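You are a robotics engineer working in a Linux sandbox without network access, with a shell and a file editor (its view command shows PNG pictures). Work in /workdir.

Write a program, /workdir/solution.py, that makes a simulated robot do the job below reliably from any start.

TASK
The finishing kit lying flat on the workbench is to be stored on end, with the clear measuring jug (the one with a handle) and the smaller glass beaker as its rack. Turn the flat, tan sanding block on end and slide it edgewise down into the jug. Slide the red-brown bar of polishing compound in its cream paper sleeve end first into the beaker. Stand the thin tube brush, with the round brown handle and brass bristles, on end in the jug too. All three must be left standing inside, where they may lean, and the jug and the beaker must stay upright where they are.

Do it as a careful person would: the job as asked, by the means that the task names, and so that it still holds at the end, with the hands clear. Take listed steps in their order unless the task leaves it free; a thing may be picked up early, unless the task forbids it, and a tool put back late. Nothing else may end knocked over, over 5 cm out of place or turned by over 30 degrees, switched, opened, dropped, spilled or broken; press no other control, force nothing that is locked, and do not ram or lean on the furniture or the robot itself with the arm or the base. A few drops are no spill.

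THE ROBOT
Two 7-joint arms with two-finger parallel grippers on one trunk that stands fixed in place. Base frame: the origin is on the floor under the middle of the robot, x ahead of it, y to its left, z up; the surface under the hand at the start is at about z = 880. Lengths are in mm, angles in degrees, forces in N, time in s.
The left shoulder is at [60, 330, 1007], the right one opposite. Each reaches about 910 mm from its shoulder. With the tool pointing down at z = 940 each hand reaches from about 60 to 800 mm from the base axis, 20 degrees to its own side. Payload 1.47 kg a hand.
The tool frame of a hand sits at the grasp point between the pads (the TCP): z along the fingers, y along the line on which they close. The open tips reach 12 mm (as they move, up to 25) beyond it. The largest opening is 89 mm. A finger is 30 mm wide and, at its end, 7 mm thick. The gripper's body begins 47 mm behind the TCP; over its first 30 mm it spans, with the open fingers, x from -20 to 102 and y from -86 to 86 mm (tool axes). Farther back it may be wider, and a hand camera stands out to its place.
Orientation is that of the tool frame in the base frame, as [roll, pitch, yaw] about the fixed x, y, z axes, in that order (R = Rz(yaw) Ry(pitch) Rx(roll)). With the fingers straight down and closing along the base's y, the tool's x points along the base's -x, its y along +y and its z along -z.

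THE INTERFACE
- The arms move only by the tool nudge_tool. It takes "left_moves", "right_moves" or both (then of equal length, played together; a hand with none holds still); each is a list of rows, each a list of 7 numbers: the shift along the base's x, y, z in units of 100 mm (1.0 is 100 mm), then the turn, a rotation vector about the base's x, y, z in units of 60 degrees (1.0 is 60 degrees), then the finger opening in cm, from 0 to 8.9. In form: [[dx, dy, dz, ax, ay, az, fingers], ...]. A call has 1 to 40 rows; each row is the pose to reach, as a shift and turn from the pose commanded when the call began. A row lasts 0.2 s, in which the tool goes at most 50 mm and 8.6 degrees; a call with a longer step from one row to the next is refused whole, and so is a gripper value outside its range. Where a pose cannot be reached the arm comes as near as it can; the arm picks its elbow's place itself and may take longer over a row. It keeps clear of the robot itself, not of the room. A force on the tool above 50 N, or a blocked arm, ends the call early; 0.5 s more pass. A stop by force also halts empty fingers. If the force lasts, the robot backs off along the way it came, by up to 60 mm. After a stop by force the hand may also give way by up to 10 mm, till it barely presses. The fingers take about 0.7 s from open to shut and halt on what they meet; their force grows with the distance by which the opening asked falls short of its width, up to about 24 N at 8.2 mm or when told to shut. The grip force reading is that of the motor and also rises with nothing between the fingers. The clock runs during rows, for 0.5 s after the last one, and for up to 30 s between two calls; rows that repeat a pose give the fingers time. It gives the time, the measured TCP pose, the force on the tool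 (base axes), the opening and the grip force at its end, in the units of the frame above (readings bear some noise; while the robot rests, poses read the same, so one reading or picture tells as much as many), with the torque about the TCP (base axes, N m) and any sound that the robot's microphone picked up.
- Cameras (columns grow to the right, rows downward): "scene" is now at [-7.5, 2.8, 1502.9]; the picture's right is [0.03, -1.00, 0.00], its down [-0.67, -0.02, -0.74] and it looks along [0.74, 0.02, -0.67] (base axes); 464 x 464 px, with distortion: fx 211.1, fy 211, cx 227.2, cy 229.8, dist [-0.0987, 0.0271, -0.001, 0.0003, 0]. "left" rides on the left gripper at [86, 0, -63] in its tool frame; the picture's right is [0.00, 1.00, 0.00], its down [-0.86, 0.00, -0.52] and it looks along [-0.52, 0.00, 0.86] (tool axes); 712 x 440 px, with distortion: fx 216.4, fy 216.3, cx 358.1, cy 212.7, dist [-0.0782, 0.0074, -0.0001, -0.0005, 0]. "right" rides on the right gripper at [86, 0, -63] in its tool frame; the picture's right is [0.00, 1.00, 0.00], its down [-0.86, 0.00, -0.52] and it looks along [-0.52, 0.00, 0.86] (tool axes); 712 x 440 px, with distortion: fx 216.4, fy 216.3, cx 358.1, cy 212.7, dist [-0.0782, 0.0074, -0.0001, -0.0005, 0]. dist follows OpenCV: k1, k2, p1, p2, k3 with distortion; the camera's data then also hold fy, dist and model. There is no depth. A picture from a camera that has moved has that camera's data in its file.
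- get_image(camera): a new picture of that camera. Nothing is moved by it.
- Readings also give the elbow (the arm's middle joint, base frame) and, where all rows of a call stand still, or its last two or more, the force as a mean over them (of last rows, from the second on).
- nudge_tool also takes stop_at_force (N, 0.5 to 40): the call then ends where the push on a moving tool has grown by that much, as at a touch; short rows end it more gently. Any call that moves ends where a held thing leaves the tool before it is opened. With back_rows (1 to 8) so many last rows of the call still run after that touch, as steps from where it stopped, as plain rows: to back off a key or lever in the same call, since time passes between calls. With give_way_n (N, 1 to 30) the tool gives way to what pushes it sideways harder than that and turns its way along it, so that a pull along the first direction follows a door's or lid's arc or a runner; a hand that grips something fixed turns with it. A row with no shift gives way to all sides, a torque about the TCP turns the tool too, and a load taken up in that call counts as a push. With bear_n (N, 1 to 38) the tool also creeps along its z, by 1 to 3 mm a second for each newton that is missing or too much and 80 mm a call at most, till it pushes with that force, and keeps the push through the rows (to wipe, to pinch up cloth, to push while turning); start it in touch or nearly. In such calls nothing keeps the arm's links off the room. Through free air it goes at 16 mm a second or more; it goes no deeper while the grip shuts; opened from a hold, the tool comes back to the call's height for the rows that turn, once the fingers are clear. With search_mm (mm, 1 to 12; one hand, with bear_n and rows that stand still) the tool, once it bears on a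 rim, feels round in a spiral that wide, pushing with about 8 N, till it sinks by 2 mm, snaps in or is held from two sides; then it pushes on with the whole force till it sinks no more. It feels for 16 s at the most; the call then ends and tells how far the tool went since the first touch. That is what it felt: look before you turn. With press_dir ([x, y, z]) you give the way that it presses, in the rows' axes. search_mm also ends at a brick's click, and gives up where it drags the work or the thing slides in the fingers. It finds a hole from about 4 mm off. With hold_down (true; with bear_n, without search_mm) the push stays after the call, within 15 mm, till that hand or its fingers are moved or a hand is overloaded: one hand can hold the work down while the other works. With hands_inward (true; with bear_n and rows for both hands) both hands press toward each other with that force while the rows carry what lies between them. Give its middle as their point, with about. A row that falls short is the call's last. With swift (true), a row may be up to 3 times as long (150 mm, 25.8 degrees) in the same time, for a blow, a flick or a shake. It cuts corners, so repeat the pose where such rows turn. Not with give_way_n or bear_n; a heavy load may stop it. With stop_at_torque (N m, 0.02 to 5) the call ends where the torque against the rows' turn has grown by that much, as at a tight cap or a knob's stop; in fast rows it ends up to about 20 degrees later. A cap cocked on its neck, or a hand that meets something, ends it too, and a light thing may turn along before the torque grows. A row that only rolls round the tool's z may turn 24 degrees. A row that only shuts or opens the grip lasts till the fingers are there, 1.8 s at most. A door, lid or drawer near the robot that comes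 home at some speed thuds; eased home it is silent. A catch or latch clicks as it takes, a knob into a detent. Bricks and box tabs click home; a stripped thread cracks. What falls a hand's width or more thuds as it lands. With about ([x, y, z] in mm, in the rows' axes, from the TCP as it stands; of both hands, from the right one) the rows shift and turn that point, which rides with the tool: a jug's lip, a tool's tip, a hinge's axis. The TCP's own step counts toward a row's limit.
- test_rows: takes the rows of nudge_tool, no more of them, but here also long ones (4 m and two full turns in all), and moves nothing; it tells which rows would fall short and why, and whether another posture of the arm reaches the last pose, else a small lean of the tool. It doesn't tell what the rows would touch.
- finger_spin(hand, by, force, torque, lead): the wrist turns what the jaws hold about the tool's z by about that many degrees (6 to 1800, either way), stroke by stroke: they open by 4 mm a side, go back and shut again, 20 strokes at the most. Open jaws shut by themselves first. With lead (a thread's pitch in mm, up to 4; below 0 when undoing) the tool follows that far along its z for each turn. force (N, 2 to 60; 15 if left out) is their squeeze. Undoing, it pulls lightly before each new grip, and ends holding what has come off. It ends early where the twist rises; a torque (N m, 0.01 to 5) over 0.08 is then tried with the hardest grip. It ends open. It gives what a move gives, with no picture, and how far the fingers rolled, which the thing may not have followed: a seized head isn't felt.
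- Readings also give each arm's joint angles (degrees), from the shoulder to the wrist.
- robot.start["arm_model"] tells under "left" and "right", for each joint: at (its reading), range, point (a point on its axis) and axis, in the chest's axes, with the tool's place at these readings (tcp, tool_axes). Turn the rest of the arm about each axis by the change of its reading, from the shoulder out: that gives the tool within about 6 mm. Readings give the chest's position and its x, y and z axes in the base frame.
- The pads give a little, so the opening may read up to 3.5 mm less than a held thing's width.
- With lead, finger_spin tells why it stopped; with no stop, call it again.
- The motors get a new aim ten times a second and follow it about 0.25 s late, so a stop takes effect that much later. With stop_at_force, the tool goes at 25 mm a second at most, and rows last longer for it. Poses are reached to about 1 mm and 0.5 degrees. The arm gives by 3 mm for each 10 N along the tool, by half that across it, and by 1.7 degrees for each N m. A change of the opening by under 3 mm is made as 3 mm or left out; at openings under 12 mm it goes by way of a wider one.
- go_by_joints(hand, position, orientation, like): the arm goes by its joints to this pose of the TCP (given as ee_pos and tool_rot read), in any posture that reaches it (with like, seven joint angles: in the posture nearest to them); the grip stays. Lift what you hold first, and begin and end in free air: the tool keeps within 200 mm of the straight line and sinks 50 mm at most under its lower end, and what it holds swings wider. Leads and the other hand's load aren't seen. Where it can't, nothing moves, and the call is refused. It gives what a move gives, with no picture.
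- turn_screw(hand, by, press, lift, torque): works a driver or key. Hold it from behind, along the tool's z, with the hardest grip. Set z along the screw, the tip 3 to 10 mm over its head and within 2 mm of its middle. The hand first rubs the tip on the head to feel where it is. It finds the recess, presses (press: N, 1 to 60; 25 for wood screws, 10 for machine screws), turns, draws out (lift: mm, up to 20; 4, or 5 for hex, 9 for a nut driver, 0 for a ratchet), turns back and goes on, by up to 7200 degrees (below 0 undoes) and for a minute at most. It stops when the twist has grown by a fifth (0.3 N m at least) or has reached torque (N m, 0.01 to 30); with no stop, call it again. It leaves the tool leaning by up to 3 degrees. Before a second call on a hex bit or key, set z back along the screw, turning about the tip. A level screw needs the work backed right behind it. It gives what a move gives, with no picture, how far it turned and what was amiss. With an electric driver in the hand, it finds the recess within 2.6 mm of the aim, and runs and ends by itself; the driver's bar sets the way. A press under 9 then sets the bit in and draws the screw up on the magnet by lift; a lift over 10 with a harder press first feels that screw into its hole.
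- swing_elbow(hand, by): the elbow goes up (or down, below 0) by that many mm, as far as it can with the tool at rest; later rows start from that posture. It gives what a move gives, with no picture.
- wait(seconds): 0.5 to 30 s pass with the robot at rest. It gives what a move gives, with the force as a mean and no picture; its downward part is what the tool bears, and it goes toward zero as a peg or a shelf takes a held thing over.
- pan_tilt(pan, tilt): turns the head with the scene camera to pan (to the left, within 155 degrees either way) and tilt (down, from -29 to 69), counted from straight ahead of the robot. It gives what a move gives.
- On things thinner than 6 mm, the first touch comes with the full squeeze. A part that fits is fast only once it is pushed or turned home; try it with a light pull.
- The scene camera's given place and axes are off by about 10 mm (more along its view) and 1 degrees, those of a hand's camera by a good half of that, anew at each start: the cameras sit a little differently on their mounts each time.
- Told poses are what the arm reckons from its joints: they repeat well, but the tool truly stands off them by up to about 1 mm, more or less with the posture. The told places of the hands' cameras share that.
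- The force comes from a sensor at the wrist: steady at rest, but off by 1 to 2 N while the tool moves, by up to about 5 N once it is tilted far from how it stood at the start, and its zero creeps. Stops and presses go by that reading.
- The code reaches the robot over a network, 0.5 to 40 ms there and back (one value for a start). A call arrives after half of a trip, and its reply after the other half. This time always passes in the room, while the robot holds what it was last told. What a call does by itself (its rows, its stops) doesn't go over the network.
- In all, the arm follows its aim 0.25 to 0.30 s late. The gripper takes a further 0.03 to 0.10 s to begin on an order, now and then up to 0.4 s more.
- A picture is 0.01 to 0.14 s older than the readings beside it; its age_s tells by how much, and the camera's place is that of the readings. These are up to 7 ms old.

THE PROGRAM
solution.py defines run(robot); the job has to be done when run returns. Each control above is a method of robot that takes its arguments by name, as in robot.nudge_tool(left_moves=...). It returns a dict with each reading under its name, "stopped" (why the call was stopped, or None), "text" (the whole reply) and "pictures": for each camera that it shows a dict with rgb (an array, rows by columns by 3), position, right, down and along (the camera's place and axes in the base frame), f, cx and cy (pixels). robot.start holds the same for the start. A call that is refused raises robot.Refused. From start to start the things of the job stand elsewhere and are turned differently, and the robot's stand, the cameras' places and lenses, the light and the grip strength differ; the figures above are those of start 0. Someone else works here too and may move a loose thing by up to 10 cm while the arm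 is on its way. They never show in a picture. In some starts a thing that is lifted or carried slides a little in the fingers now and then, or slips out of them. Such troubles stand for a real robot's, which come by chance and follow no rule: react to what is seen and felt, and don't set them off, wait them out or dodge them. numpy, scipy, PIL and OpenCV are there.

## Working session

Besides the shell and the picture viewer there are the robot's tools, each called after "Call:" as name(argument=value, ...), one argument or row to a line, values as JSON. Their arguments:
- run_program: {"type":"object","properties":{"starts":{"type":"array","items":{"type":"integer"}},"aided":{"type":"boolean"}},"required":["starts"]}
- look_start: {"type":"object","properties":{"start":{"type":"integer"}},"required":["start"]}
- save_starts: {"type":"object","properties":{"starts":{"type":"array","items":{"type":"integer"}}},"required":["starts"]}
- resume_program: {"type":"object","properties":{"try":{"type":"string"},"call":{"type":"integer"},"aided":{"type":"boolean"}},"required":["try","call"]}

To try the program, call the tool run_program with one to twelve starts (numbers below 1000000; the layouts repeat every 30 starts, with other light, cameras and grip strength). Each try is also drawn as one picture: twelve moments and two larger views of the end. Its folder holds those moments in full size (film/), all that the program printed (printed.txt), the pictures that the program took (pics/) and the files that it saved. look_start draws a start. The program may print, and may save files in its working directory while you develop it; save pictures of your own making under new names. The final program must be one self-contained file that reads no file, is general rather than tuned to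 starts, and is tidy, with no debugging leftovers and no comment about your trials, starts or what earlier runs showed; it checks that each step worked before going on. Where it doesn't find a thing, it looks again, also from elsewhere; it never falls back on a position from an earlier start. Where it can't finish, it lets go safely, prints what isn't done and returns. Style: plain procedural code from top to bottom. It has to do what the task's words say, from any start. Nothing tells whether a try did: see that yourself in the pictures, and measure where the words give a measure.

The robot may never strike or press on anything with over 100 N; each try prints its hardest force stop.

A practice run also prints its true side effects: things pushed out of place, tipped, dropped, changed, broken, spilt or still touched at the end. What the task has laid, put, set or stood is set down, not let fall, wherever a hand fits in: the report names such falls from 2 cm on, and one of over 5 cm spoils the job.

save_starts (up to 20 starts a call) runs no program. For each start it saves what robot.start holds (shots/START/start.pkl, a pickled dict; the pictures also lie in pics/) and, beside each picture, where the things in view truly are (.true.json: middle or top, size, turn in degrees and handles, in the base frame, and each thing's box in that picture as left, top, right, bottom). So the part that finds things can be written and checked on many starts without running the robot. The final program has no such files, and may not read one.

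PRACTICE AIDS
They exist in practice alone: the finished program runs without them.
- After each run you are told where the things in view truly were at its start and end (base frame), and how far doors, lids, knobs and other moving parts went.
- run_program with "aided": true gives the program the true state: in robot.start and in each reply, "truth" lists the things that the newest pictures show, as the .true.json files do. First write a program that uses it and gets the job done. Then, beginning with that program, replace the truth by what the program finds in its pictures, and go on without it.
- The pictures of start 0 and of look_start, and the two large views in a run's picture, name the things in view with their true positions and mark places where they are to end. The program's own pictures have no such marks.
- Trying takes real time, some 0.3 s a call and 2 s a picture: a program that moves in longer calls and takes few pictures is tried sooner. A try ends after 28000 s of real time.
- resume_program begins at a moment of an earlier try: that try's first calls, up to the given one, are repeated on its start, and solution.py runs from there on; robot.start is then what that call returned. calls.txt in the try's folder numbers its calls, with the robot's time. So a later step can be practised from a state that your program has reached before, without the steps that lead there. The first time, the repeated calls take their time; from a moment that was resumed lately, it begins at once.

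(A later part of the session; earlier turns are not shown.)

```bash
cd /workdir; mkdir -p dev; cat > dev/common.py <<'E'
import pickle, json, glob, numpy as np, cv2
def load(s):
    st=pickle.load(open(f'/workdir/shots/{s}/start.pkl','rb'))
    T={}
    for c in ['scene','left','right']:
        for t in json.load(open(f'/workdir/shots/{s}/pics/000_{c}.true.json'))['things']:
            T.setdefault(t['name'],t)
    return st,T
E
cd dev; python3 -c "
from common import *
for s in range(40):
    st,T=load(s)
    print(s, 'L',st['left_ee_pos'],'R',st['right_ee_pos'], st['head pan, tilt'], st['chest position'])
    for n in ['sanding block','bar of polishing compound','brass tube brush','lab beaker','beaker','measuring jug','jug']:
        t=T.get(n)
        if t: print('    ',n[:12].ljust(12),t.get('centre',t.get('top')),t['size'],t['yaw'],t.get('handles',''),t.get('foot_top_z',''))
        else: print('    ',n,'MISSING')
    print('    others',[(k,v.get('centre')) for k,v in T.items() if k not in ['sanding block','bar of polishing compound','brass tube brush','lab beaker','beaker','measuring jug','jug','bristles of the tube brush']])
" | head -330
```

```text
0 L [342.5, 189.7, 1184.7] R [382.0, -85.4, 1161.4] [1.7, 42.2] [0.0, 0.1, 1007.0]
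     sanding bloc [545.0, -270.0, 895.0] [110.0, 62.0, 30.0] 30.0  [880.0, 910.0]
     bar of polis [611.0, 393.0, 893.0] [120.0, 36.0, 26.0] 49.0  [880.0, 906.0]
     brass tube b [513.0, 165.0, 887.0] [177.0, 14.0, 14.0] 165.0 [[562.0, 151.0, 887.0]] [880.0, 894.0]
     lab beaker   [434.0, 274.0, 927.0] [75.0, 71.0, 95.0] -9.0  [880.0, 975.0]
     beaker       [436.0, 274.0, 884.0] [47.0, 47.0] -9.0  
     measuring ju [640.0, -115.0, 952.0] [173.0, 120.0, 145.0] -90.0 [[640.0, -195.0, 960.0]] [880.0, 1025.0]
     jug          [640.0, -100.0, 884.0] [72.0, 72.0] -90.0  
    others [('clamp lever', [760.0, -308.0, 1090.0]), ('clamp ram', [740.0, -330.0, 1050.0])]
1 L [357.6, 159.5, 1164.1] R [364.7, -142.4, 1181.8] [0.3, 34.5] [-0.0, -0.2, 1007.0]
     sanding bloc [563.0, -231.0, 895.0] [110.0, 62.0, 30.0] -81.0  [880.0, 910.0]
     bar of polis [549.0, 335.0, 893.0] [120.0, 36.0, 26.0] 61.0  [880.0, 906.0]
     brass tube b [558.0, -15.0, 887.0] [177.0, 14.0, 14.0] 106.0 [[573.0, -63.0, 887.0]] [880.0, 894.0]
     lab beaker MISSING
     beaker       [733.0, 249.0, 884.0] [47.0, 47.0] -56.0  
     measuring ju [718.0, -223.0, 952.0] [173.0, 120.0, 145.0] -65.0 [[753.0, -296.0, 960.0]] [880.0, 1025.0]
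     jug          [712.0, -210.0, 884.0] [72.0, 72.0] -65.0  
    others []
2 L [309.9, 239.4, 1172.4] R [457.7, -68.4, 1127.9] [4.6, 37.2] [0.1, 0.1, 1007.0]
     sanding bloc [670.0, -280.0, 895.0] [110.0, 62.0, 30.0] 154.0  [880.0, 910.0]
     bar of polis [550.0, 442.0, 893.0] [120.0, 36.0, 26.0] 98.0  [880.0, 906.0]
     brass tube b [641.0, 152.0, 887.0] [177.0, 14.0, 14.0] -112.0 [[660.0, 199.0, 887.0]] [880.0, 894.0]
     lab beaker   [645.0, 320.0, 927.0] [75.0, 71.0, 95.0] 147.0  [880.0, 975.0]
     beaker       [643.0, 321.0, 884.0] [47.0, 47.0] 147.0  
     measuring ju [690.0, -115.0, 952.0] [173.0, 120.0, 145.0] -90.0 [[690.0, -195.0, 960.0]] [880.0, 1025.0]
     jug          [690.0, -100.0, 884.0] [72.0, 72.0] -90.0  
    others [('burner tube', [806.0, -26.0, 886.0]), ('threaded pipe nipple', [763.0, 109.0, 886.0]), ('clamp lever', [810.0, -308.0, 1090.0]), ('clamp ram', [790.0, -330.0, 1050.0])]
3 L [374.7, 114.5, 1152.7] R [344.9, -185.3, 1138.2] [-2.5, 46.2] [0.1, 0.1, 1007.0]
     sanding bloc [500.0, -310.0, 895.0] [110.0, 62.0, 30.0] 93.0  [880.0, 910.0]
     bar of polis [497.0, 18.0, 893.0] [120.0, 36.0, 26.0] -138.0  [880.0, 906.0]
     brass tube b [628.0, 70.0, 887.0] [177.0, 14.0, 14.0] -94.0 [[632.0, 121.0, 887.0]] [880.0, 894.0]
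     lab beaker   [638.0, 308.0, 927.0] [75.0, 71.0, 95.0] -54.0  [880.0, 975.0]
     beaker       [639.0, 307.0, 884.0] [47.0, 47.0] -54.0  
     measuring ju [690.0, -165.0, 952.0] [173.0, 120.0, 145.0] -90.0 [[690.0, -245.0, 960.0]] [880.0, 1025.0]
     jug MISSING
    others [('threaded pipe nipple', [738.0, 147.0, 886.0])]
4 L [379.4, 98.0, 1155.1] R [337.4, -198.9, 1148.4] [-8.9, 44.3] [0.1, 0.1, 1007.0]
     sanding bloc [503.0, -224.0, 895.0] [110.0, 62.0, 30.0] 20.0  [880.0, 910.0]
     bar of polis [446.0, 51.0, 893.0] [120.0, 36.0, 26.0] 161.0  [880.0, 906.0]
     brass tube b [472.0, -106.0, 887.0] [177.0, 14.0, 14.0] 175.0 [[523.0, -110.0, 887.0]] [880.0, 894.0]
     lab beaker   [570.0, 108.0, 927.0] [75.0, 71.0, 95.0] 179.0  [880.0, 975.0]
     beaker       [568.0, 108.0, 884.0] [47.0, 47.0] 179.0  
     measuring ju [640.0, -215.0, 952.0] [173.0, 120.0, 145.0] -90.0 [[640.0, -295.0, 960.0]] [880.0, 1025.0]
     jug          [640.0, -200.0, 884.0] [72.0, 72.0] -90.0  
    others [('threaded pipe nipple', [688.0, 97.0, 886.0])]
5 L [395.4, 309.9, 1144.5] R [388.2, -50.8, 1183.6] [18.7, 41.8] [-0.1, -0.0, 1007.1]
     sanding bloc [525.0, -81.0, 895.0] [110.0, 62.0, 30.0] 86.0  [880.0, 910.0]
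     bar of polis [600.0, 432.0, 893.0] [120.0, 36.0, 26.0] 60.0  [880.0, 906.0]
     brass tube b [584.0, 16.0, 887.0] [177.0, 14.0, 14.0] 10.0 [[534.0, 7.0, 887.0]] [880.0, 894.0]
     lab beaker   [688.0, 312.0, 927.0] [75.0, 71.0, 95.0] -96.0  [880.0, 975.0]
     beaker       [688.0, 310.0, 884.0] [47.0, 47.0] -96.0  
     measuring ju [690.0, -115.0, 952.0] [173.0, 120.0, 145.0] -90.0 [[690.0, -195.0, 960.0]] [880.0, 1025.0]
     jug          [690.0, -100.0, 884.0] [72.0, 72.0] -90.0  
    others [('threaded pipe nipple', [738.0, 198.0, 886.0])]
6 L [351.8, 169.6, 1155.7] R [382.8, -82.5, 1169.6] [12.6, 33.9] [0.0, -0.0, 1007.1]
     sanding bloc [543.0, 4.0, 895.0] [110.0, 62.0, 30.0] -87.0  [880.0, 910.0]
     bar of polis [543.0, 214.0, 893.0] [120.0, 36.0, 26.0] 93.0  [880.0, 906.0]
     brass tube b [686.0, 38.0, 887.0] [177.0, 14.0, 14.0] 19.0 [[638.0, 22.0, 887.0]] [880.0, 894.0]
     lab beaker   [675.0, 304.0, 927.0] [75.0, 71.0, 95.0] -112.0  [880.0, 975.0]
     beaker       [674.0, 302.0, 884.0] [47.0, 47.0] -112.0  
     measuring ju [690.0, -115.0, 952.0] [173.0, 120.0, 145.0] -90.0 [[690.0, -195.0, 960.0]] [880.0, 1025.0]
     jug          [690.0, -100.0, 884.0] [72.0, 72.0] -90.0  
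    others []
7 L [446.2, 399.1, 1099.2] R [320.7, 2.3, 1190.8] [13.5, 48.9] [-0.0, 0.1, 1007.1]
     sanding bloc [575.0, 121.0, 895.0] [110.0, 62.0, 30.0] 99.0  [880.0, 910.0]
     bar of polis [555.0, 490.0, 893.0] [120.0, 36.0, 26.0] 44.0  [880.0, 906.0]
     brass tube b [659.0, 189.0, 887.0] [177.0, 14.0, 14.0] 76.0 [[647.0, 140.0, 887.0]] [880.0, 894.0]
     lab beaker   [559.0, 322.0, 927.0] [75.0, 71.0, 95.0] -142.0  [880.0, 975.0]
     beaker       [558.0, 321.0, 884.0] [47.0, 47.0] -142.0  
     measuring ju [634.0, -71.0, 952.0] [173.0, 120.0, 145.0] 103.0 [[615.0, 7.0, 960.0]] [880.0, 1025.0]
     jug          [637.0, -85.0, 884.0] [72.0, 72.0] 103.0  
    others [('threaded pipe nipple', [788.0, 197.0, 886.0])]
8 L [346.9, 181.5, 1153.3] R [349.8, -606.4, 1120.7] [-2.0, 43.4] [0.0, -0.1, 1006.9]
     sanding bloc [571.0, -371.0, 895.0] [110.0, 62.0, 30.0] -148.0  [880.0, 910.0]
     bar of polis [592.0, 318.0, 893.0] [120.0, 36.0, 26.0] -59.0  [880.0, 906.0]
     brass tube b [530.0, 12.0, 887.0] [177.0, 14.0, 14.0] -24.0 [[483.0, 33.0, 887.0]] [880.0, 894.0]
     lab beaker   [665.0, 189.0, 927.0] [75.0, 71.0, 95.0] -112.0  [880.0, 975.0]
     beaker       [664.0, 187.0, 884.0] [47.0, 47.0] -112.0  
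     measuring jug MISSING
     jug          [645.0, -197.0, 884.0] [72.0, 72.0] -12.0  
    others [('steel parts tray', [590.0, -680.0, 891.0]), ('lid of the wax tin', [730.0, -620.0, 900.0]), ('tin of wax', [730.0, -620.0, 891.0])]
9 L [343.9, 186.1, 1128.5] R [361.3, -594.0, 1190.7] [-1.6, 41.5] [-0.1, 0.1, 1007.0]
     sanding bloc [675.0, -332.0, 895.0] [110.0, 62.0, 30.0] 136.0  [880.0, 910.0]
     bar of polis [502.0, 280.0, 893.0] [120.0, 36.0, 26.0] 101.0  [880.0, 906.0]
     brass tube b [594.0, 21.0, 887.0] [177.0, 14.0, 14.0] -178.0 [[645.0, 23.0, 887.0]] [880.0, 894.0]
     lab beaker   [665.0, 246.0, 927.0] [75.0, 71.0, 95.0] 148.0  [880.0, 975.0]
     beaker       [663.0, 247.0, 884.0] [47.0, 47.0] 148.0  
     measuring jug MISSING
     jug          [677.0, -122.0, 884.0] [72.0, 72.0] -85.0  
    others [('steel parts tray', [590.0, -630.0, 891.0])]
10 L [343.5, 187.3, 1116.0] R [375.6, -111.0, 1199.7] [12.9, 49.2] [-0.1, 0.1, 1007.0]
     sanding bloc [459.0, -45.0, 895.0] [110.0, 62.0, 30.0] -60.0  [880.0, 910.0]
     bar of polis [445.0, 301.0, 893.0] [120.0, 36.0, 26.0] 131.0  [880.0, 906.0]
     brass tube b [495.0, 47.0, 887.0] [177.0, 14.0, 14.0] 5.0 [[444.0, 42.0, 887.0]] [880.0, 894.0]
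     lab beaker   [623.0, 250.0, 927.0] [75.0, 71.0, 95.0] 112.0  [880.0, 975.0]
     beaker       [622.0, 252.0, 884.0] [47.0, 47.0] 112.0  
     measuring ju [640.0, -165.0, 952.0] [173.0, 120.0, 145.0] -90.0 [[640.0, -245.0, 960.0]] [880.0, 1025.0]
     jug          [640.0, -150.0, 884.0] [72.0, 72.0] -90.0  
    others [('threaded pipe nipple', [688.0, 147.0, 886.0])]
11 L [341.3, 192.3, 1121.5] R [379.4, -98.2, 1184.8] [5.0, 43.2] [-0.1, -0.2, 1007.0]
     sanding bloc [480.0, -149.0, 895.0] [110.0, 62.0, 30.0] 17.0  [880.0, 910.0]
     bar of polis [510.0, 402.0, 893.0] [120.0, 36.0, 26.0] -105.0  [880.0, 906.0]
     brass tube b [615.0, 146.0, 887.0] [177.0, 14.0, 14.0] -109.0 [[632.0, 194.0, 887.0]] [880.0, 894.0]
     lab beaker   [463.0, 76.0, 927.0] [75.0, 71.0, 95.0] -19.0  [880.0, 975.0]
     beaker MISSING
     measuring ju [646.0, -319.0, 952.0] [173.0, 120.0, 145.0] -97.0 [[636.0, -398.0, 960.0]] [880.0, 1025.0]
     jug          [648.0, -304.0, 884.0] [72.0, 72.0] -97.0  
    others [('threaded pipe nipple', [688.0, 148.0, 886.0])]
12 L [380.5, 94.2, 1141.3] R [344.7, -186.1, 1148.4] [-3.0, 57.4] [0.1, 0.0, 1007.0]
     sanding bloc [513.0, -311.0, 895.0] [110.0, 62.0, 30.0] -135.0  [880.0, 910.0]
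     bar of polis [508.0, -4.0, 893.0] [120.0, 36.0, 26.0] 3.0  [880.0, 906.0]
     brass tube b [561.0, 95.0, 887.0] [177.0, 14.0, 14.0] -180.0 [[611.0, 95.0, 887.0]] [880.0, 894.0]
     lab beaker   [552.0, 156.0, 927.0] [75.0, 71.0, 95.0] 93.0  [880.0, 975.0]
     beaker       [552.0, 158.0, 884.0] [47.0, 47.0] 93.0  
     measuring ju [674.0, -208.0, 952.0] [173.0, 120.0, 145.0] -90.0 [[673.0, -288.0, 960.0]] [880.0, 1025.0]
     jug          [674.0, -193.0, 884.0] [72.0, 72.0] -90.0  
    others [('threaded pipe nipple', [738.0, 147.0, 886.0])]
13 L [326.9, 217.1, 1166.6] R [374.5, -114.2, 1203.5] [12.5, 51.4] [0.0, 0.1, 1007.0]
     sanding bloc [598.0, -26.0, 895.0] [110.0, 62.0, 30.0] -3.0  [880.0, 910.0]
     bar of polis [538.0, 332.0, 893.0] [120.0, 36.0, 26.0] 48.0  [880.0, 906.0]
     brass tube b [617.0, 158.0, 887.0] [177.0, 14.0, 14.0] 91.0 [[618.0, 108.0, 887.0]] [880.0, 894.0]
     lab beaker   [500.0, 88.0, 927.0] [75.0, 71.0, 95.0] 22.0  [880.0, 975.0]
     beaker MISSING
     measuring ju [576.0, -190.0, 952.0] [173.0, 120.0, 145.0] -12.0 [[655.0, -206.0, 960.0]] [880.0, 1025.0]
     jug          [562.0, -187.0, 884.0] [72.0, 72.0] -12.0  
    others []
14 L [365.0, 141.0, 1165.9] R [458.1, -658.4, 1075.0] [-4.4, 49.6] [0.0, -0.1, 1007.1]
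     sanding bloc [530.0, -287.0, 895.0] [110.0, 62.0, 30.0] 15.0  [880.0, 910.0]
     bar of polis [491.0, 116.0, 893.0] [120.0, 36.0, 26.0] -99.0  [880.0, 906.0]
     brass tube b [632.0, 125.0, 887.0] [177.0, 14.0, 14.0] -82.0 [[624.0, 175.0, 887.0]] [880.0, 894.0]
     lab beaker MISSING
     beaker       [697.0, 288.0, 884.0] [47.0, 47.0] 19.0  
     measuring jug MISSING
     jug          [690.0, -100.0, 884.0] [72.0, 72.0] -90.0  
    others [('steel parts tray', [590.0, -580.0, 891.0]), ('wire brush', [520.0, -830.0, 900.0]), ('lid of the wax tin', [730.0, -520.0, 900.0]), ('tin of wax', [730.0, -520.0, 891.0]), ('polisher start button', [809.0, -737.0, 928.0]), ('polisher stop button', [809.0, -783.0, 928.0]), ('hand pump', [780.0, -430.0, 1003.0]), ('brass wire wheel', [880.0, -610.0, 1015.0])]
15 L [328.5, 212.7, 1146.0] R [381.4, -88.3, 1118.4] [8.5, 57.1] [0.1, -0.1, 1006.9]
     sanding bloc [466.0, -153.0, 895.0] [110.0, 62.0, 30.0] 124.0  [880.0, 910.0]
     bar of polis [461.0, 393.0, 893.0] [120.0, 36.0, 26.0] -137.0  [880.0, 906.0]
     brass tube b [625.0, 117.0, 887.0] [177.0, 14.0, 14.0] 85.0 [[620.0, 66.0, 887.0]] [880.0, 894.0]
     lab beaker   [600.0, 296.0, 927.0] [75.0, 71.0, 95.0] 93.0  [880.0, 975.0]
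     beaker       [600.0, 298.0, 884.0] [47.0, 47.0] 93.0  
     measuring ju [640.0, -165.0, 952.0] [173.0, 120.0, 145.0] -90.0 [[640.0, -245.0, 960.0]] [880.0, 1025.0]
     jug          [640.0, -150.0, 884.0] [72.0, 72.0] -90.0  
    others [('threaded pipe nipple', [712.0, 59.0, 886.0]), ('short burner tube', [752.0, -90.0, 886.0]), ('burner tube', [756.0, -76.0, 886.0])]
16 L [366.7, 137.3, 1116.8] R [359.6, -154.1, 1203.7] [7.6, 35.3] [-0.1, -0.0, 1006.8]
     sanding bloc [567.0, -141.0, 895.0] [110.0, 62.0, 30.0] 115.0  [880.0, 910.0]
     bar of polis [545.0, 225.0, 893.0] [120.0, 36.0, 26.0] -32.0  [880.0, 906.0]
     brass tube b [561.0, 115.0, 887.0] [177.0, 14.0, 14.0] 153.0 [[606.0, 92.0, 887.0]] [880.0, 894.0]
     lab beaker   [719.0, 119.0, 927.0] [75.0, 71.0, 95.0] -4.0  [880.0, 975.0]
     beaker       [721.0, 119.0, 884.0] [47.0, 47.0] -4.0  
     measuring ju [728.0, -172.0, 952.0] [173.0, 120.0, 145.0] 98.0 [[716.0, -92.0, 960.0]] [880.0, 1025.0]
     jug          [730.0, -186.0, 884.0] [72.0, 72.0] 98.0  
    others []
17 L [405.2, 223.4, 1136.6] R [349.9, -175.5, 1176.9] [2.8, 36.0] [0.0, 0.1, 1007.0]
     sanding bloc [580.0, -292.0, 895.0] [110.0, 62.0, 30.0] 150.0  [880.0, 910.0]
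     bar of polis [654.0, 208.0, 893.0] [120.0, 36.0, 26.0] -94.0  [880.0, 906.0]
     brass tube b [585.0, 69.0, 887.0] [177.0, 14.0, 14.0] 154.0 [[631.0, 47.0, 887.0]] [880.0, 894.0]
     lab beaker   [740.0, 202.0, 927.0] [75.0, 71.0, 95.0] -90.0  [880.0, 975.0]
     beaker       [740.0, 200.0, 884.0] [47.0, 47.0] -90.0  
     measuring jug MISSING
     jug          [740.0, -150.0, 884.0] [72.0, 72.0] -90.0  
    others []
18 L [380.5, 92.1, 1145.7] R [344.1, -188.2, 1170.7] [-1.9, 53.9] [-0.2, -0.1, 1007.0]
     sanding bloc [496.0, -350.0, 895.0] [110.0, 62.0, 30.0] 54.0  [880.0, 910.0]
     bar of polis [641.0, 359.0, 893.0] [120.0, 36.0, 26.0] -121.0  [880.0, 906.0]
     brass tube b [593.0, -23.0, 887.0] [177.0, 14.0, 14.0] 54.0 [[563.0, -64.0, 887.0]] [880.0, 894.0]
     lab beaker   [636.0, 130.0, 927.0] [75.0, 71.0, 95.0] 36.0  [880.0, 975.0]
     beaker       [637.0, 131.0, 884.0] [47.0, 47.0] 36.0  
     measuring ju [676.0, -310.0, 952.0] [173.0, 120.0, 145.0] 80.0 [[690.0, -230.0, 960.0]] [880.0, 1025.0]
     jug          [674.0, -324.0, 884.0] [72.0, 72.0] 80.0  
    others [('threaded pipe nipple', [738.0, 97.0, 886.0])]
19 L [354.3, 166.7, 1149.5] R [366.2, -139.0, 1187.6] [8.5, 37.2] [0.1, 0.0, 1007.0]
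     sanding bloc [519.0, -227.0, 895.0] [110.0, 62.0, 30.0] -65.0  [880.0, 910.0]
     bar of polis [526.0, 405.0, 893.0] [120.0, 36.0, 26.0] 56.0  [880.0, 906.0]
     brass tube b [662.0, 20.0, 887.0] [177.0, 14.0, 14.0] -59.0 [[636.0, 63.0, 887.0]] [880.0, 894.0]
     lab beaker   [659.0, 195.0, 927.0] [75.0, 71.0, 95.0] -1.0  [880.0, 975.0]
     beaker       [661.0, 195.0, 884.0] [47.0, 47.0] -1.0  
     measuring ju [694.0, -223.0, 952.0] [173.0, 120.0, 145.0] 1.0 [[774.0, -221.0, 960.0]] [880.0, 1025.0]
     jug          [679.0, -223.0, 884.0] [72.0, 72.0] 1.0  
    others []
20 L [389.5, 250.1, 1115.3] R [362.7, -145.0, 1116.7] [11.8, 57.4] [0.2, -0.1, 1006.8]
     sanding bloc [475.0, -59.0, 895.0] [110.0, 62.0, 30.0] -92.0  [880.0, 910.0]
     bar of polis [569.0, 142.0, 893.0] [120.0, 36.0, 26.0] 116.0  [880.0, 906.0]
     brass tube b [489.0, 133.0, 887.0] [177.0, 14.0, 14.0] -96.0 [[494.0, 184.0, 887.0]] [880.0, 894.0]
     lab beaker   [667.0, 244.0, 927.0] [75.0, 71.0, 95.0] -77.0  [880.0, 975.0]
     beaker       [667.0, 242.0, 884.0] [47.0, 47.0] -77.0  
     measuring ju [656.0, -205.0, 952.0] [173.0, 120.0, 145.0] -88.0 [[659.0, -285.0, 960.0]] [880.0, 1025.0]
     jug          [656.0, -190.0, 884.0] [72.0, 72.0] -88.0  
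    others [('threaded pipe nipple', [738.0, 147.0, 886.0])]
21 L [359.0, 156.5, 1189.2] R [365.1, -142.0, 1171.7] [4.5, 50.9] [-0.1, 0.0, 1006.9]
     sanding bloc [561.0, -109.0, 895.0] [110.0, 62.0, 30.0] -37.0  [880.0, 910.0]
     bar of polis [579.0, 116.0, 893.0] [120.0, 36.0, 26.0] -85.0  [880.0, 906.0]
     brass tube b [696.0, 108.0, 887.0] [177.0, 14.0, 14.0] -73.0 [[681.0, 157.0, 887.0]] [880.0, 894.0]
     lab beaker MISSING
     beaker       [705.0, 297.0, 884.0] [47.0, 47.0] 110.0  
     measuring ju [740.0, -165.0, 952.0] [173.0, 120.0, 145.0] -90.0 [[740.0, -245.0, 960.0]] [880.0, 1025.0]
     jug          [740.0, -150.0, 884.0] [72.0, 72.0] -90.0  
    others []
22 L [342.0, 191.2, 1132.6] R [355.5, -163.7, 1187.4] [-0.6, 53.0] [-0.1, -0.1, 1006.8]
     sanding bloc [566.0, -159.0, 895.0] [110.0, 62.0, 30.0] -100.0  [880.0, 910.0]
     bar of polis [566.0, 68.0, 893.0] [120.0, 36.0, 26.0] 143.0  [880.0, 906.0]
     brass tube b [461.0, 134.0, 887.0] [177.0, 14.0, 14.0] 86.0 [[458.0, 84.0, 887.0]] [880.0, 894.0]
     lab beaker   [674.0, 275.0, 927.0] [75.0, 71.0, 95.0] 169.0  [880.0, 975.0]
     beaker       [672.0, 275.0, 884.0] [47.0, 47.0] 169.0  
     measuring ju [690.0, -115.0, 952.0] [173.0, 120.0, 145.0] -90.0 [[690.0, -195.0, 960.0]] [880.0, 1025.0]
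     jug          [690.0, -100.0, 884.0] [72.0, 72.0] -90.0  
    others []
23 L [352.9, 170.3, 1157.9] R [381.0, -90.9, 1134.3] [5.8, 52.2] [0.1, 0.1, 1007.0]
     sanding bloc [500.0, -298.0, 895.0] [110.0, 62.0, 30.0] -139.0  [880.0, 910.0]
     bar of polis [562.0, 394.0, 893.0] [120.0, 36.0, 26.0] 92.0  [880.0, 906.0]
     brass tube b [538.0, 92.0, 887.0] [177.0, 14.0, 14.0] -164.0 [[587.0, 107.0, 887.0]] [880.0, 894.0]
     lab beaker   [654.0, 188.0, 927.0] [75.0, 71.0, 95.0] -163.0  [880.0, 975.0]
     beaker       [652.0, 188.0, 884.0] [47.0, 47.0] -163.0  
     measuring ju [681.0, -123.0, 952.0] [173.0, 120.0, 145.0] -89.0 [[683.0, -203.0, 960.0]] [880.0, 1025.0]
     jug          [681.0, -108.0, 884.0] [72.0, 72.0] -89.0  
    others []
24 L [362.1, 148.8, 1183.5] R [370.9, -125.0, 1195.5] [4.8, 49.2] [-0.0, 0.1, 1006.9]
     sanding bloc [522.0, -272.0, 895.0] [110.0, 62.0, 30.0] -83.0  [880.0, 910.0]
     bar of polis [454.0, 362.0, 893.0] [120.0, 36.0, 26.0] 133.0  [880.0, 906.0]
     brass tube b [466.0, -6.0, 887.0] [177.0, 14.0, 14.0] 152.0 [[511.0, -30.0, 887.0]] [880.0, 894.0]
     lab beaker   [646.0, 248.0, 927.0] [75.0, 71.0, 95.0] 121.0  [880.0, 975.0]
     beaker       [645.0, 250.0, 884.0] [47.0, 47.0] 121.0  
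     measuring ju [640.0, -215.0, 952.0] [173.0, 120.0, 145.0] -90.0 [[640.0, -295.0, 960.0]] [880.0, 1025.0]
     jug          [640.0, -200.0, 884.0] [72.0, 72.0] -90.0  
    others [('threaded pipe nipple', [688.0, 97.0, 886.0])]
25 L [358.2, 159.1, 1113.0] R [355.5, -164.2, 1153.5] [2.6, 43.1] [-0.1, -0.0, 1007.0]
     sanding bloc [549.0, -183.0, 895.0] [110.0, 62.0, 30.0] -87.0  [880.0, 910.0]
     bar of polis [676.0, 356.0, 893.0] [120.0, 36.0, 26.0] 43.0  [880.0, 906.0]
     brass tube b [558.0, 23.0, 887.0] [177.0, 14.0, 14.0] 78.0 [[548.0, -26.0, 887.0]] [880.0, 894.0]
     lab beaker   [497.0, 212.0, 927.0] [75.0, 71.0, 95.0] -173.0  [880.0, 975.0]
     beaker       [495.0, 212.0, 884.0] [47.0, 47.0] -173.0  
     measuring ju [704.0, -213.0, 952.0] [173.0, 120.0, 145.0] 11.0 [[783.0, -198.0, 960.0]] [880.0, 1025.0]
     jug          [690.0, -216.0, 884.0] [72.0, 72.0] 11.0  
    others [('threaded pipe nipple', [738.0, 147.0, 886.0])]
26 L [372.6, 120.0, 1192.3] R [340.2, -194.5, 1192.6] [-1.3, 43.0] [0.2, 0.0, 1007.2]
     sanding bloc [602.0, -240.0, 895.0] [110.0, 62.0, 30.0] 49.0  [880.0, 910.0]
     bar of polis [678.0, 114.0, 893.0] [120.0, 36.0, 26.0] -68.0  [880.0, 906.0]
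     brass tube b [614.0, -12.0, 887.0] [177.0, 14.0, 14.0] 163.0 [[663.0, -27.0, 887.0]] [880.0, 894.0]
     lab beaker   [693.0, 257.0, 927.0] [75.0, 71.0, 95.0] -25.0  [880.0, 975.0]
     beaker       [695.0, 256.0, 884.0] [47.0, 47.0] -25.0  
     measuring jug MISSING
     jug          [740.0, -200.0, 884.0] [72.0, 72.0] -90.0  
    others []
27 L [333.6, 205.7, 1157.8] R [470.7, -642.5, 1163.6] [-4.2, 39.3] [-0.0, 0.0, 1007.1]
     sanding bloc [598.0, -268.0, 895.0] [110.0, 62.0, 30.0] -158.0  [880.0, 910.0]
     bar of polis [586.0, 146.0, 893.0] [120.0, 36.0, 26.0] -56.0  [880.0, 906.0]
     brass tube b [486.0, 193.0, 887.0] [177.0, 14.0, 14.0] -80.0 [[477.0, 243.0, 887.0]] [880.0, 894.0]
     lab beaker   [603.0, 282.0, 927.0] [75.0, 71.0, 95.0] 36.0  [880.0, 975.0]
     beaker       [604.0, 283.0, 884.0] [47.0, 47.0] 36.0  
     measuring jug MISSING
     jug          [690.0, -100.0, 884.0] [72.0, 72.0] -90.0  
    others [('steel parts tray', [590.0, -580.0, 891.0]), ('wire brush', [520.0, -830.0, 900.0]), ('lid of the wax tin', [730.0, -520.0, 900.0]), ('tin of wax', [730.0, -520.0, 891.0]), ('hand pump', [780.0, -430.0, 1003.0]), ('polisher start button', [809.0, -737.0, 928.0]), ('polisher stop button', [809.0, -783.0, 928.0]), ('brass wire wheel', [880.0, -610.0, 1015.0])]
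28 L [371.8, 122.5, 1186.7] R [372.6, -119.4, 1199.7] [-4.5, 40.9] [0.0, -0.1, 1006.9]
     sanding bloc [491.0, -351.0, 895.0] [110.0, 62.0, 30.0] 152.0  [880.0, 910.0]
     bar of polis [450.0, 319.0, 893.0] [120.0, 36.0, 26.0] 89.0  [880.0, 906.0]
     brass tube b [499.0, 12.0, 887.0] [177.0, 14.0, 14.0] -163.0 [[548.0, 28.0, 887.0]] [880.0, 894.0]
     lab beaker   [609.0, 234.0, 927.0] [75.0, 71.0, 95.0] -78.0  [880.0, 975.0]
     beaker       [609.0, 232.0, 884.0] [47.0, 47.0] -78.0  
     measuring ju [527.0, -184.0, 952.0] [173.0, 120.0, 145.0] 23.0 [[602.0, -153.0, 960.0]] [880.0, 1025.0]
     jug          [514.0, -190.0, 884.0] [72.0, 72.0] 23.0  
    others [('threaded pipe nipple', [688.0, 98.0, 886.0])]
29 L [348.3, 178.1, 1181.3] R [373.1, -119.3, 1117.5] [11.4, 38.5] [-0.1, 0.0, 1007.0]
     sanding bloc [488.0, -98.0, 895.0] [110.0, 62.0, 30.0] -25.0  [880.0, 910.0]
     bar of polis [418.0, 380.0, 893.0] [120.0, 36.0, 26.0] 96.0  [880.0, 906.0]
     brass tube b [501.0, 13.0, 887.0] [177.0, 14.0, 14.0] -156.0 [[548.0, 33.0, 887.0]] [880.0, 894.0]
     lab beaker   [609.0, 238.0, 927.0] [75.0, 71.0, 95.0] 80.0  [880.0, 975.0]
     beaker       [609.0, 240.0, 884.0] [47.0, 47.0] 80.0  
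     measuring ju [640.0, -165.0, 952.0] [173.0, 120.0, 145.0] -90.0 [[640.0, -245.0, 960.0]] [880.0, 1025.0]
     jug          [640.0, -150.0, 884.0] [72.0, 72.0] -90.0  
    others [('threaded pipe nipple', [712.0, 59.0, 886.0]), ('burner tube', [756.0, -76.0, 886.0])]
30 L [334.0, 204.0, 1139.9] R [377.8, -102.6, 1204.6] [6.8, 40.1] [0.1, -0.2, 1006.8]
     sanding bloc [545.0, -270.0, 895.0] [110.0, 62.0, 30.0] 30.0  [880.0, 910.0]
     bar of polis [611.0, 393.0, 893.0] [120.0, 36.0, 26.0] 49.0  [880.0, 906.0]
     brass tube b [513.0, 164.0, 887.0] [177.0, 14.0, 14.0] 165.0 [[562.0, 151.0, 887.0]] [880.0, 894.0]
     lab beaker   [434.0, 274.0, 927.0] [75.0, 71.0, 95.0] -9.0  [880.0, 975.0]
     beaker       [436.0, 274.0, 884.0] [47.0, 47.0] -9.0  
     measuring ju [640.0, -115.0, 952.0] [173.0, 120.0, 145.0] -90.0 [[640.0, -195.0, 960.0]] [880.0, 1025.0]
     jug          [640.0, -100.0, 884.0] [72.0, 72.0] -90.0  
    others [('threaded pipe nipple', [688.0, 197.0, 886.0]), ('clamp lever', [760.0, -308.0, 1090.0])]
31 L [401.4, 230.9, 1153.5] R [360.7, -595.2, 1100.2] [6.0, 43.2] [-0.1, -0.0, 1007.0]
     sanding bloc [563.0, -231.0, 895.0] [110.0, 62.0, 30.0] -81.0  [880.0, 910.0]
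     bar of polis [549.0, 335.0, 893.0] [120.0, 36.0, 26.0] 61.0  [880.0, 906.0]
     brass tube b [558.0, -15.0, 887.0] [177.0, 14.0, 14.0] 106.0 [[573.0, -63.0, 887.0]] [880.0, 894.0]
     lab beaker   [732.0, 250.0, 927.0] [75.0, 71.0, 95.0] -56.0  [880.0, 975.0]
     beaker       [733.0, 249.0, 884.0] [47.0, 47.0] -56.0  
     measuring jug MISSING
     jug          [712.0, -210.0, 884.0] [72.0, 72.0] -65.0  
    others [('steel parts tray', [640.0, -630.0, 891.0]), ('wire brush', [570.0, -880.0, 900.0])]
32 L [331.1, 209.7, 1185.9] R [377.1, -104.7, 1201.7] [4.3, 47.1] [0.0, 0.1, 1007.0]
     sanding bloc [670.0, -280.0, 895.0] [110.0, 62.0, 30.0] 154.0  [880.0, 910.0]
     bar of polis [550.0, 442.0, 893.0] [120.0, 36.0, 26.0] 98.0  [880.0, 906.0]
     brass tube b [641.0, 152.0, 887.0] [177.0, 14.0, 14.0] -112.0 [[660.0, 199.0, 887.0]] [880.0, 894.0]
     lab beaker   [644.0, 320.0, 927.0] [75.0, 71.0, 95.0] 147.0  [880.0, 975.0]
     beaker       [643.0, 321.0, 884.0] [47.0, 47.0] 147.0  
     measuring ju [690.0, -115.0, 952.0] [173.0, 120.0, 145.0] -90.0 [[690.0, -195.0, 960.0]] [880.0, 1025.0]
     jug          [690.0, -100.0, 884.0] [72.0, 72.0] -90.0  
    others []
33 L [361.9, 149.9, 1174.3] R [354.3, -166.7, 1196.1] [0.9, 53.8] [0.1, -0.1, 1007.0]
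     sanding bloc [500.0, -310.0, 895.0] [110.0, 62.0, 30.0] 93.0  [880.0, 910.0]
     bar of polis [497.0, 18.0, 893.0] [120.0, 36.0, 26.0] -138.0  [880.0, 906.0]
     brass tube b [628.0, 70.0, 887.0] [177.0, 14.0, 14.0] -94.0 [[632.0, 121.0, 887.0]] [880.0, 894.0]
     lab beaker   [638.0, 308.0, 927.0] [75.0, 71.0, 95.0] -54.0  [880.0, 975.0]
     beaker       [639.0, 307.0, 884.0] [47.0, 47.0] -54.0  
     measuring ju [690.0, -165.0, 952.0] [173.0, 120.0, 145.0] -90.0 [[690.0, -245.0, 960.0]] [880.0, 1025.0]
     jug          [690.0, -150.0, 884.0] [72.0, 72.0] -90.0  
    others []
34 L [376.6, 108.3, 1183.1] R [351.1, -173.3, 1175.2] [-12.6, 57.2] [-0.1, 0.1, 1007.0]
     sanding bloc [503.0, -224.0, 895.0] [110.0, 62.0, 30.0] 20.0  [880.0, 910.0]
     bar of polis [446.0, 51.0, 893.0] [120.0, 36.0, 26.0] 161.0  [880.0, 906.0]
     brass tube b [472.0, -106.0, 887.0] [177.0, 14.0, 14.0] 175.0 [[523.0, -110.0, 887.0]] [880.0, 894.0]
     lab beaker   [570.0, 108.0, 927.0] [75.0, 71.0, 95.0] 179.0  [880.0, 975.0]
     beaker       [568.0, 108.0, 884.0] [47.0, 47.0] 179.0  
     measuring ju [640.0, -215.0, 952.0] [173.0, 120.0, 145.0] -90.0 [[640.0, -295.0, 960.0]] [880.0, 1025.0]
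     jug          [640.0, -200.0, 884.0] [72.0, 72.0] -90.0  
    others [('threaded pipe nipple', [693.0, 85.0, 886.0])]
35 L [336.9, 199.7, 1170.9] R [376.1, -109.3, 1134.9] [17.7, 52.5] [-0.0, 0.0, 1007.0]
     sanding bloc [525.0, -81.0, 895.0] [110.0, 62.0, 30.0] 86.0  [880.0, 910.0]
     bar of polis [600.0, 432.0, 893.0] [120.0, 36.0, 26.0] 60.0  [880.0, 906.0]
     brass tube b [584.0, 16.0, 887.0] [177.0, 14.0, 14.0] 10.0 [[534.0, 7.0, 887.0]] [880.0, 894.0]
     lab beaker   [688.0, 312.0, 927.0] [75.0, 71.0, 95.0] -96.0  [880.0, 975.0]
     beaker       [688.0, 310.0, 884.0] [47.0, 47.0] -96.0  
     measuring ju [690.0, -115.0, 952.0] [173.0, 120.0, 145.0] -90.0 [[690.0, -195.0, 960.0]] [880.0, 1025.0]
     jug          [690.0, -100.0, 884.0] [72.0, 72.0] -90.0  
    others []
36 L [404.9, 294.1, 1104.0] R [384.0, -75.6, 1155.7] [10.9, 50.3] [-0.0, -0.0, 1006.9]
     sanding bloc [543.0, 4.0, 895.0] [110.0, 62.0, 30.0] -87.0  [880.0, 910.0]
     bar of polis [543.0, 214.0, 893.0] [120.0, 36.0, 26.0] 93.0  [880.0, 906.0]
     brass tube b [686.0, 38.0, 887.0] [177.0, 14.0, 14.0] 19.0 [[638.0, 22.0, 887.0]] [880.0, 894.0]
     lab beaker   [675.0, 304.0, 927.0] [75.0, 71.0, 95.0] -112.0  [880.0, 975.0]
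     beaker       [674.0, 302.0, 884.0] [47.0, 47.0] -112.0  
```

```bash
cd /workdir/dev; mkdir -p v; cat > mont.py <<'E'
import sys
from common import *
ss=[int(a) for a in sys.argv[2:]]
rows=[]
for s in ss:
    st,T=load(s)
    p=st['pictures']
    a=p['scene']['rgb'][:440]
    rows.append(np.hstack([a,p['left']['rgb'],p['right']['rgb']]))
cv2.imwrite(sys.argv[1],np.vstack(rows)[:,:,::-1])
E
python3 mont.py v/m0.png 0 1 2; python3 mont.py v/m1.png 7 12 13
```

```text
(no output)
```

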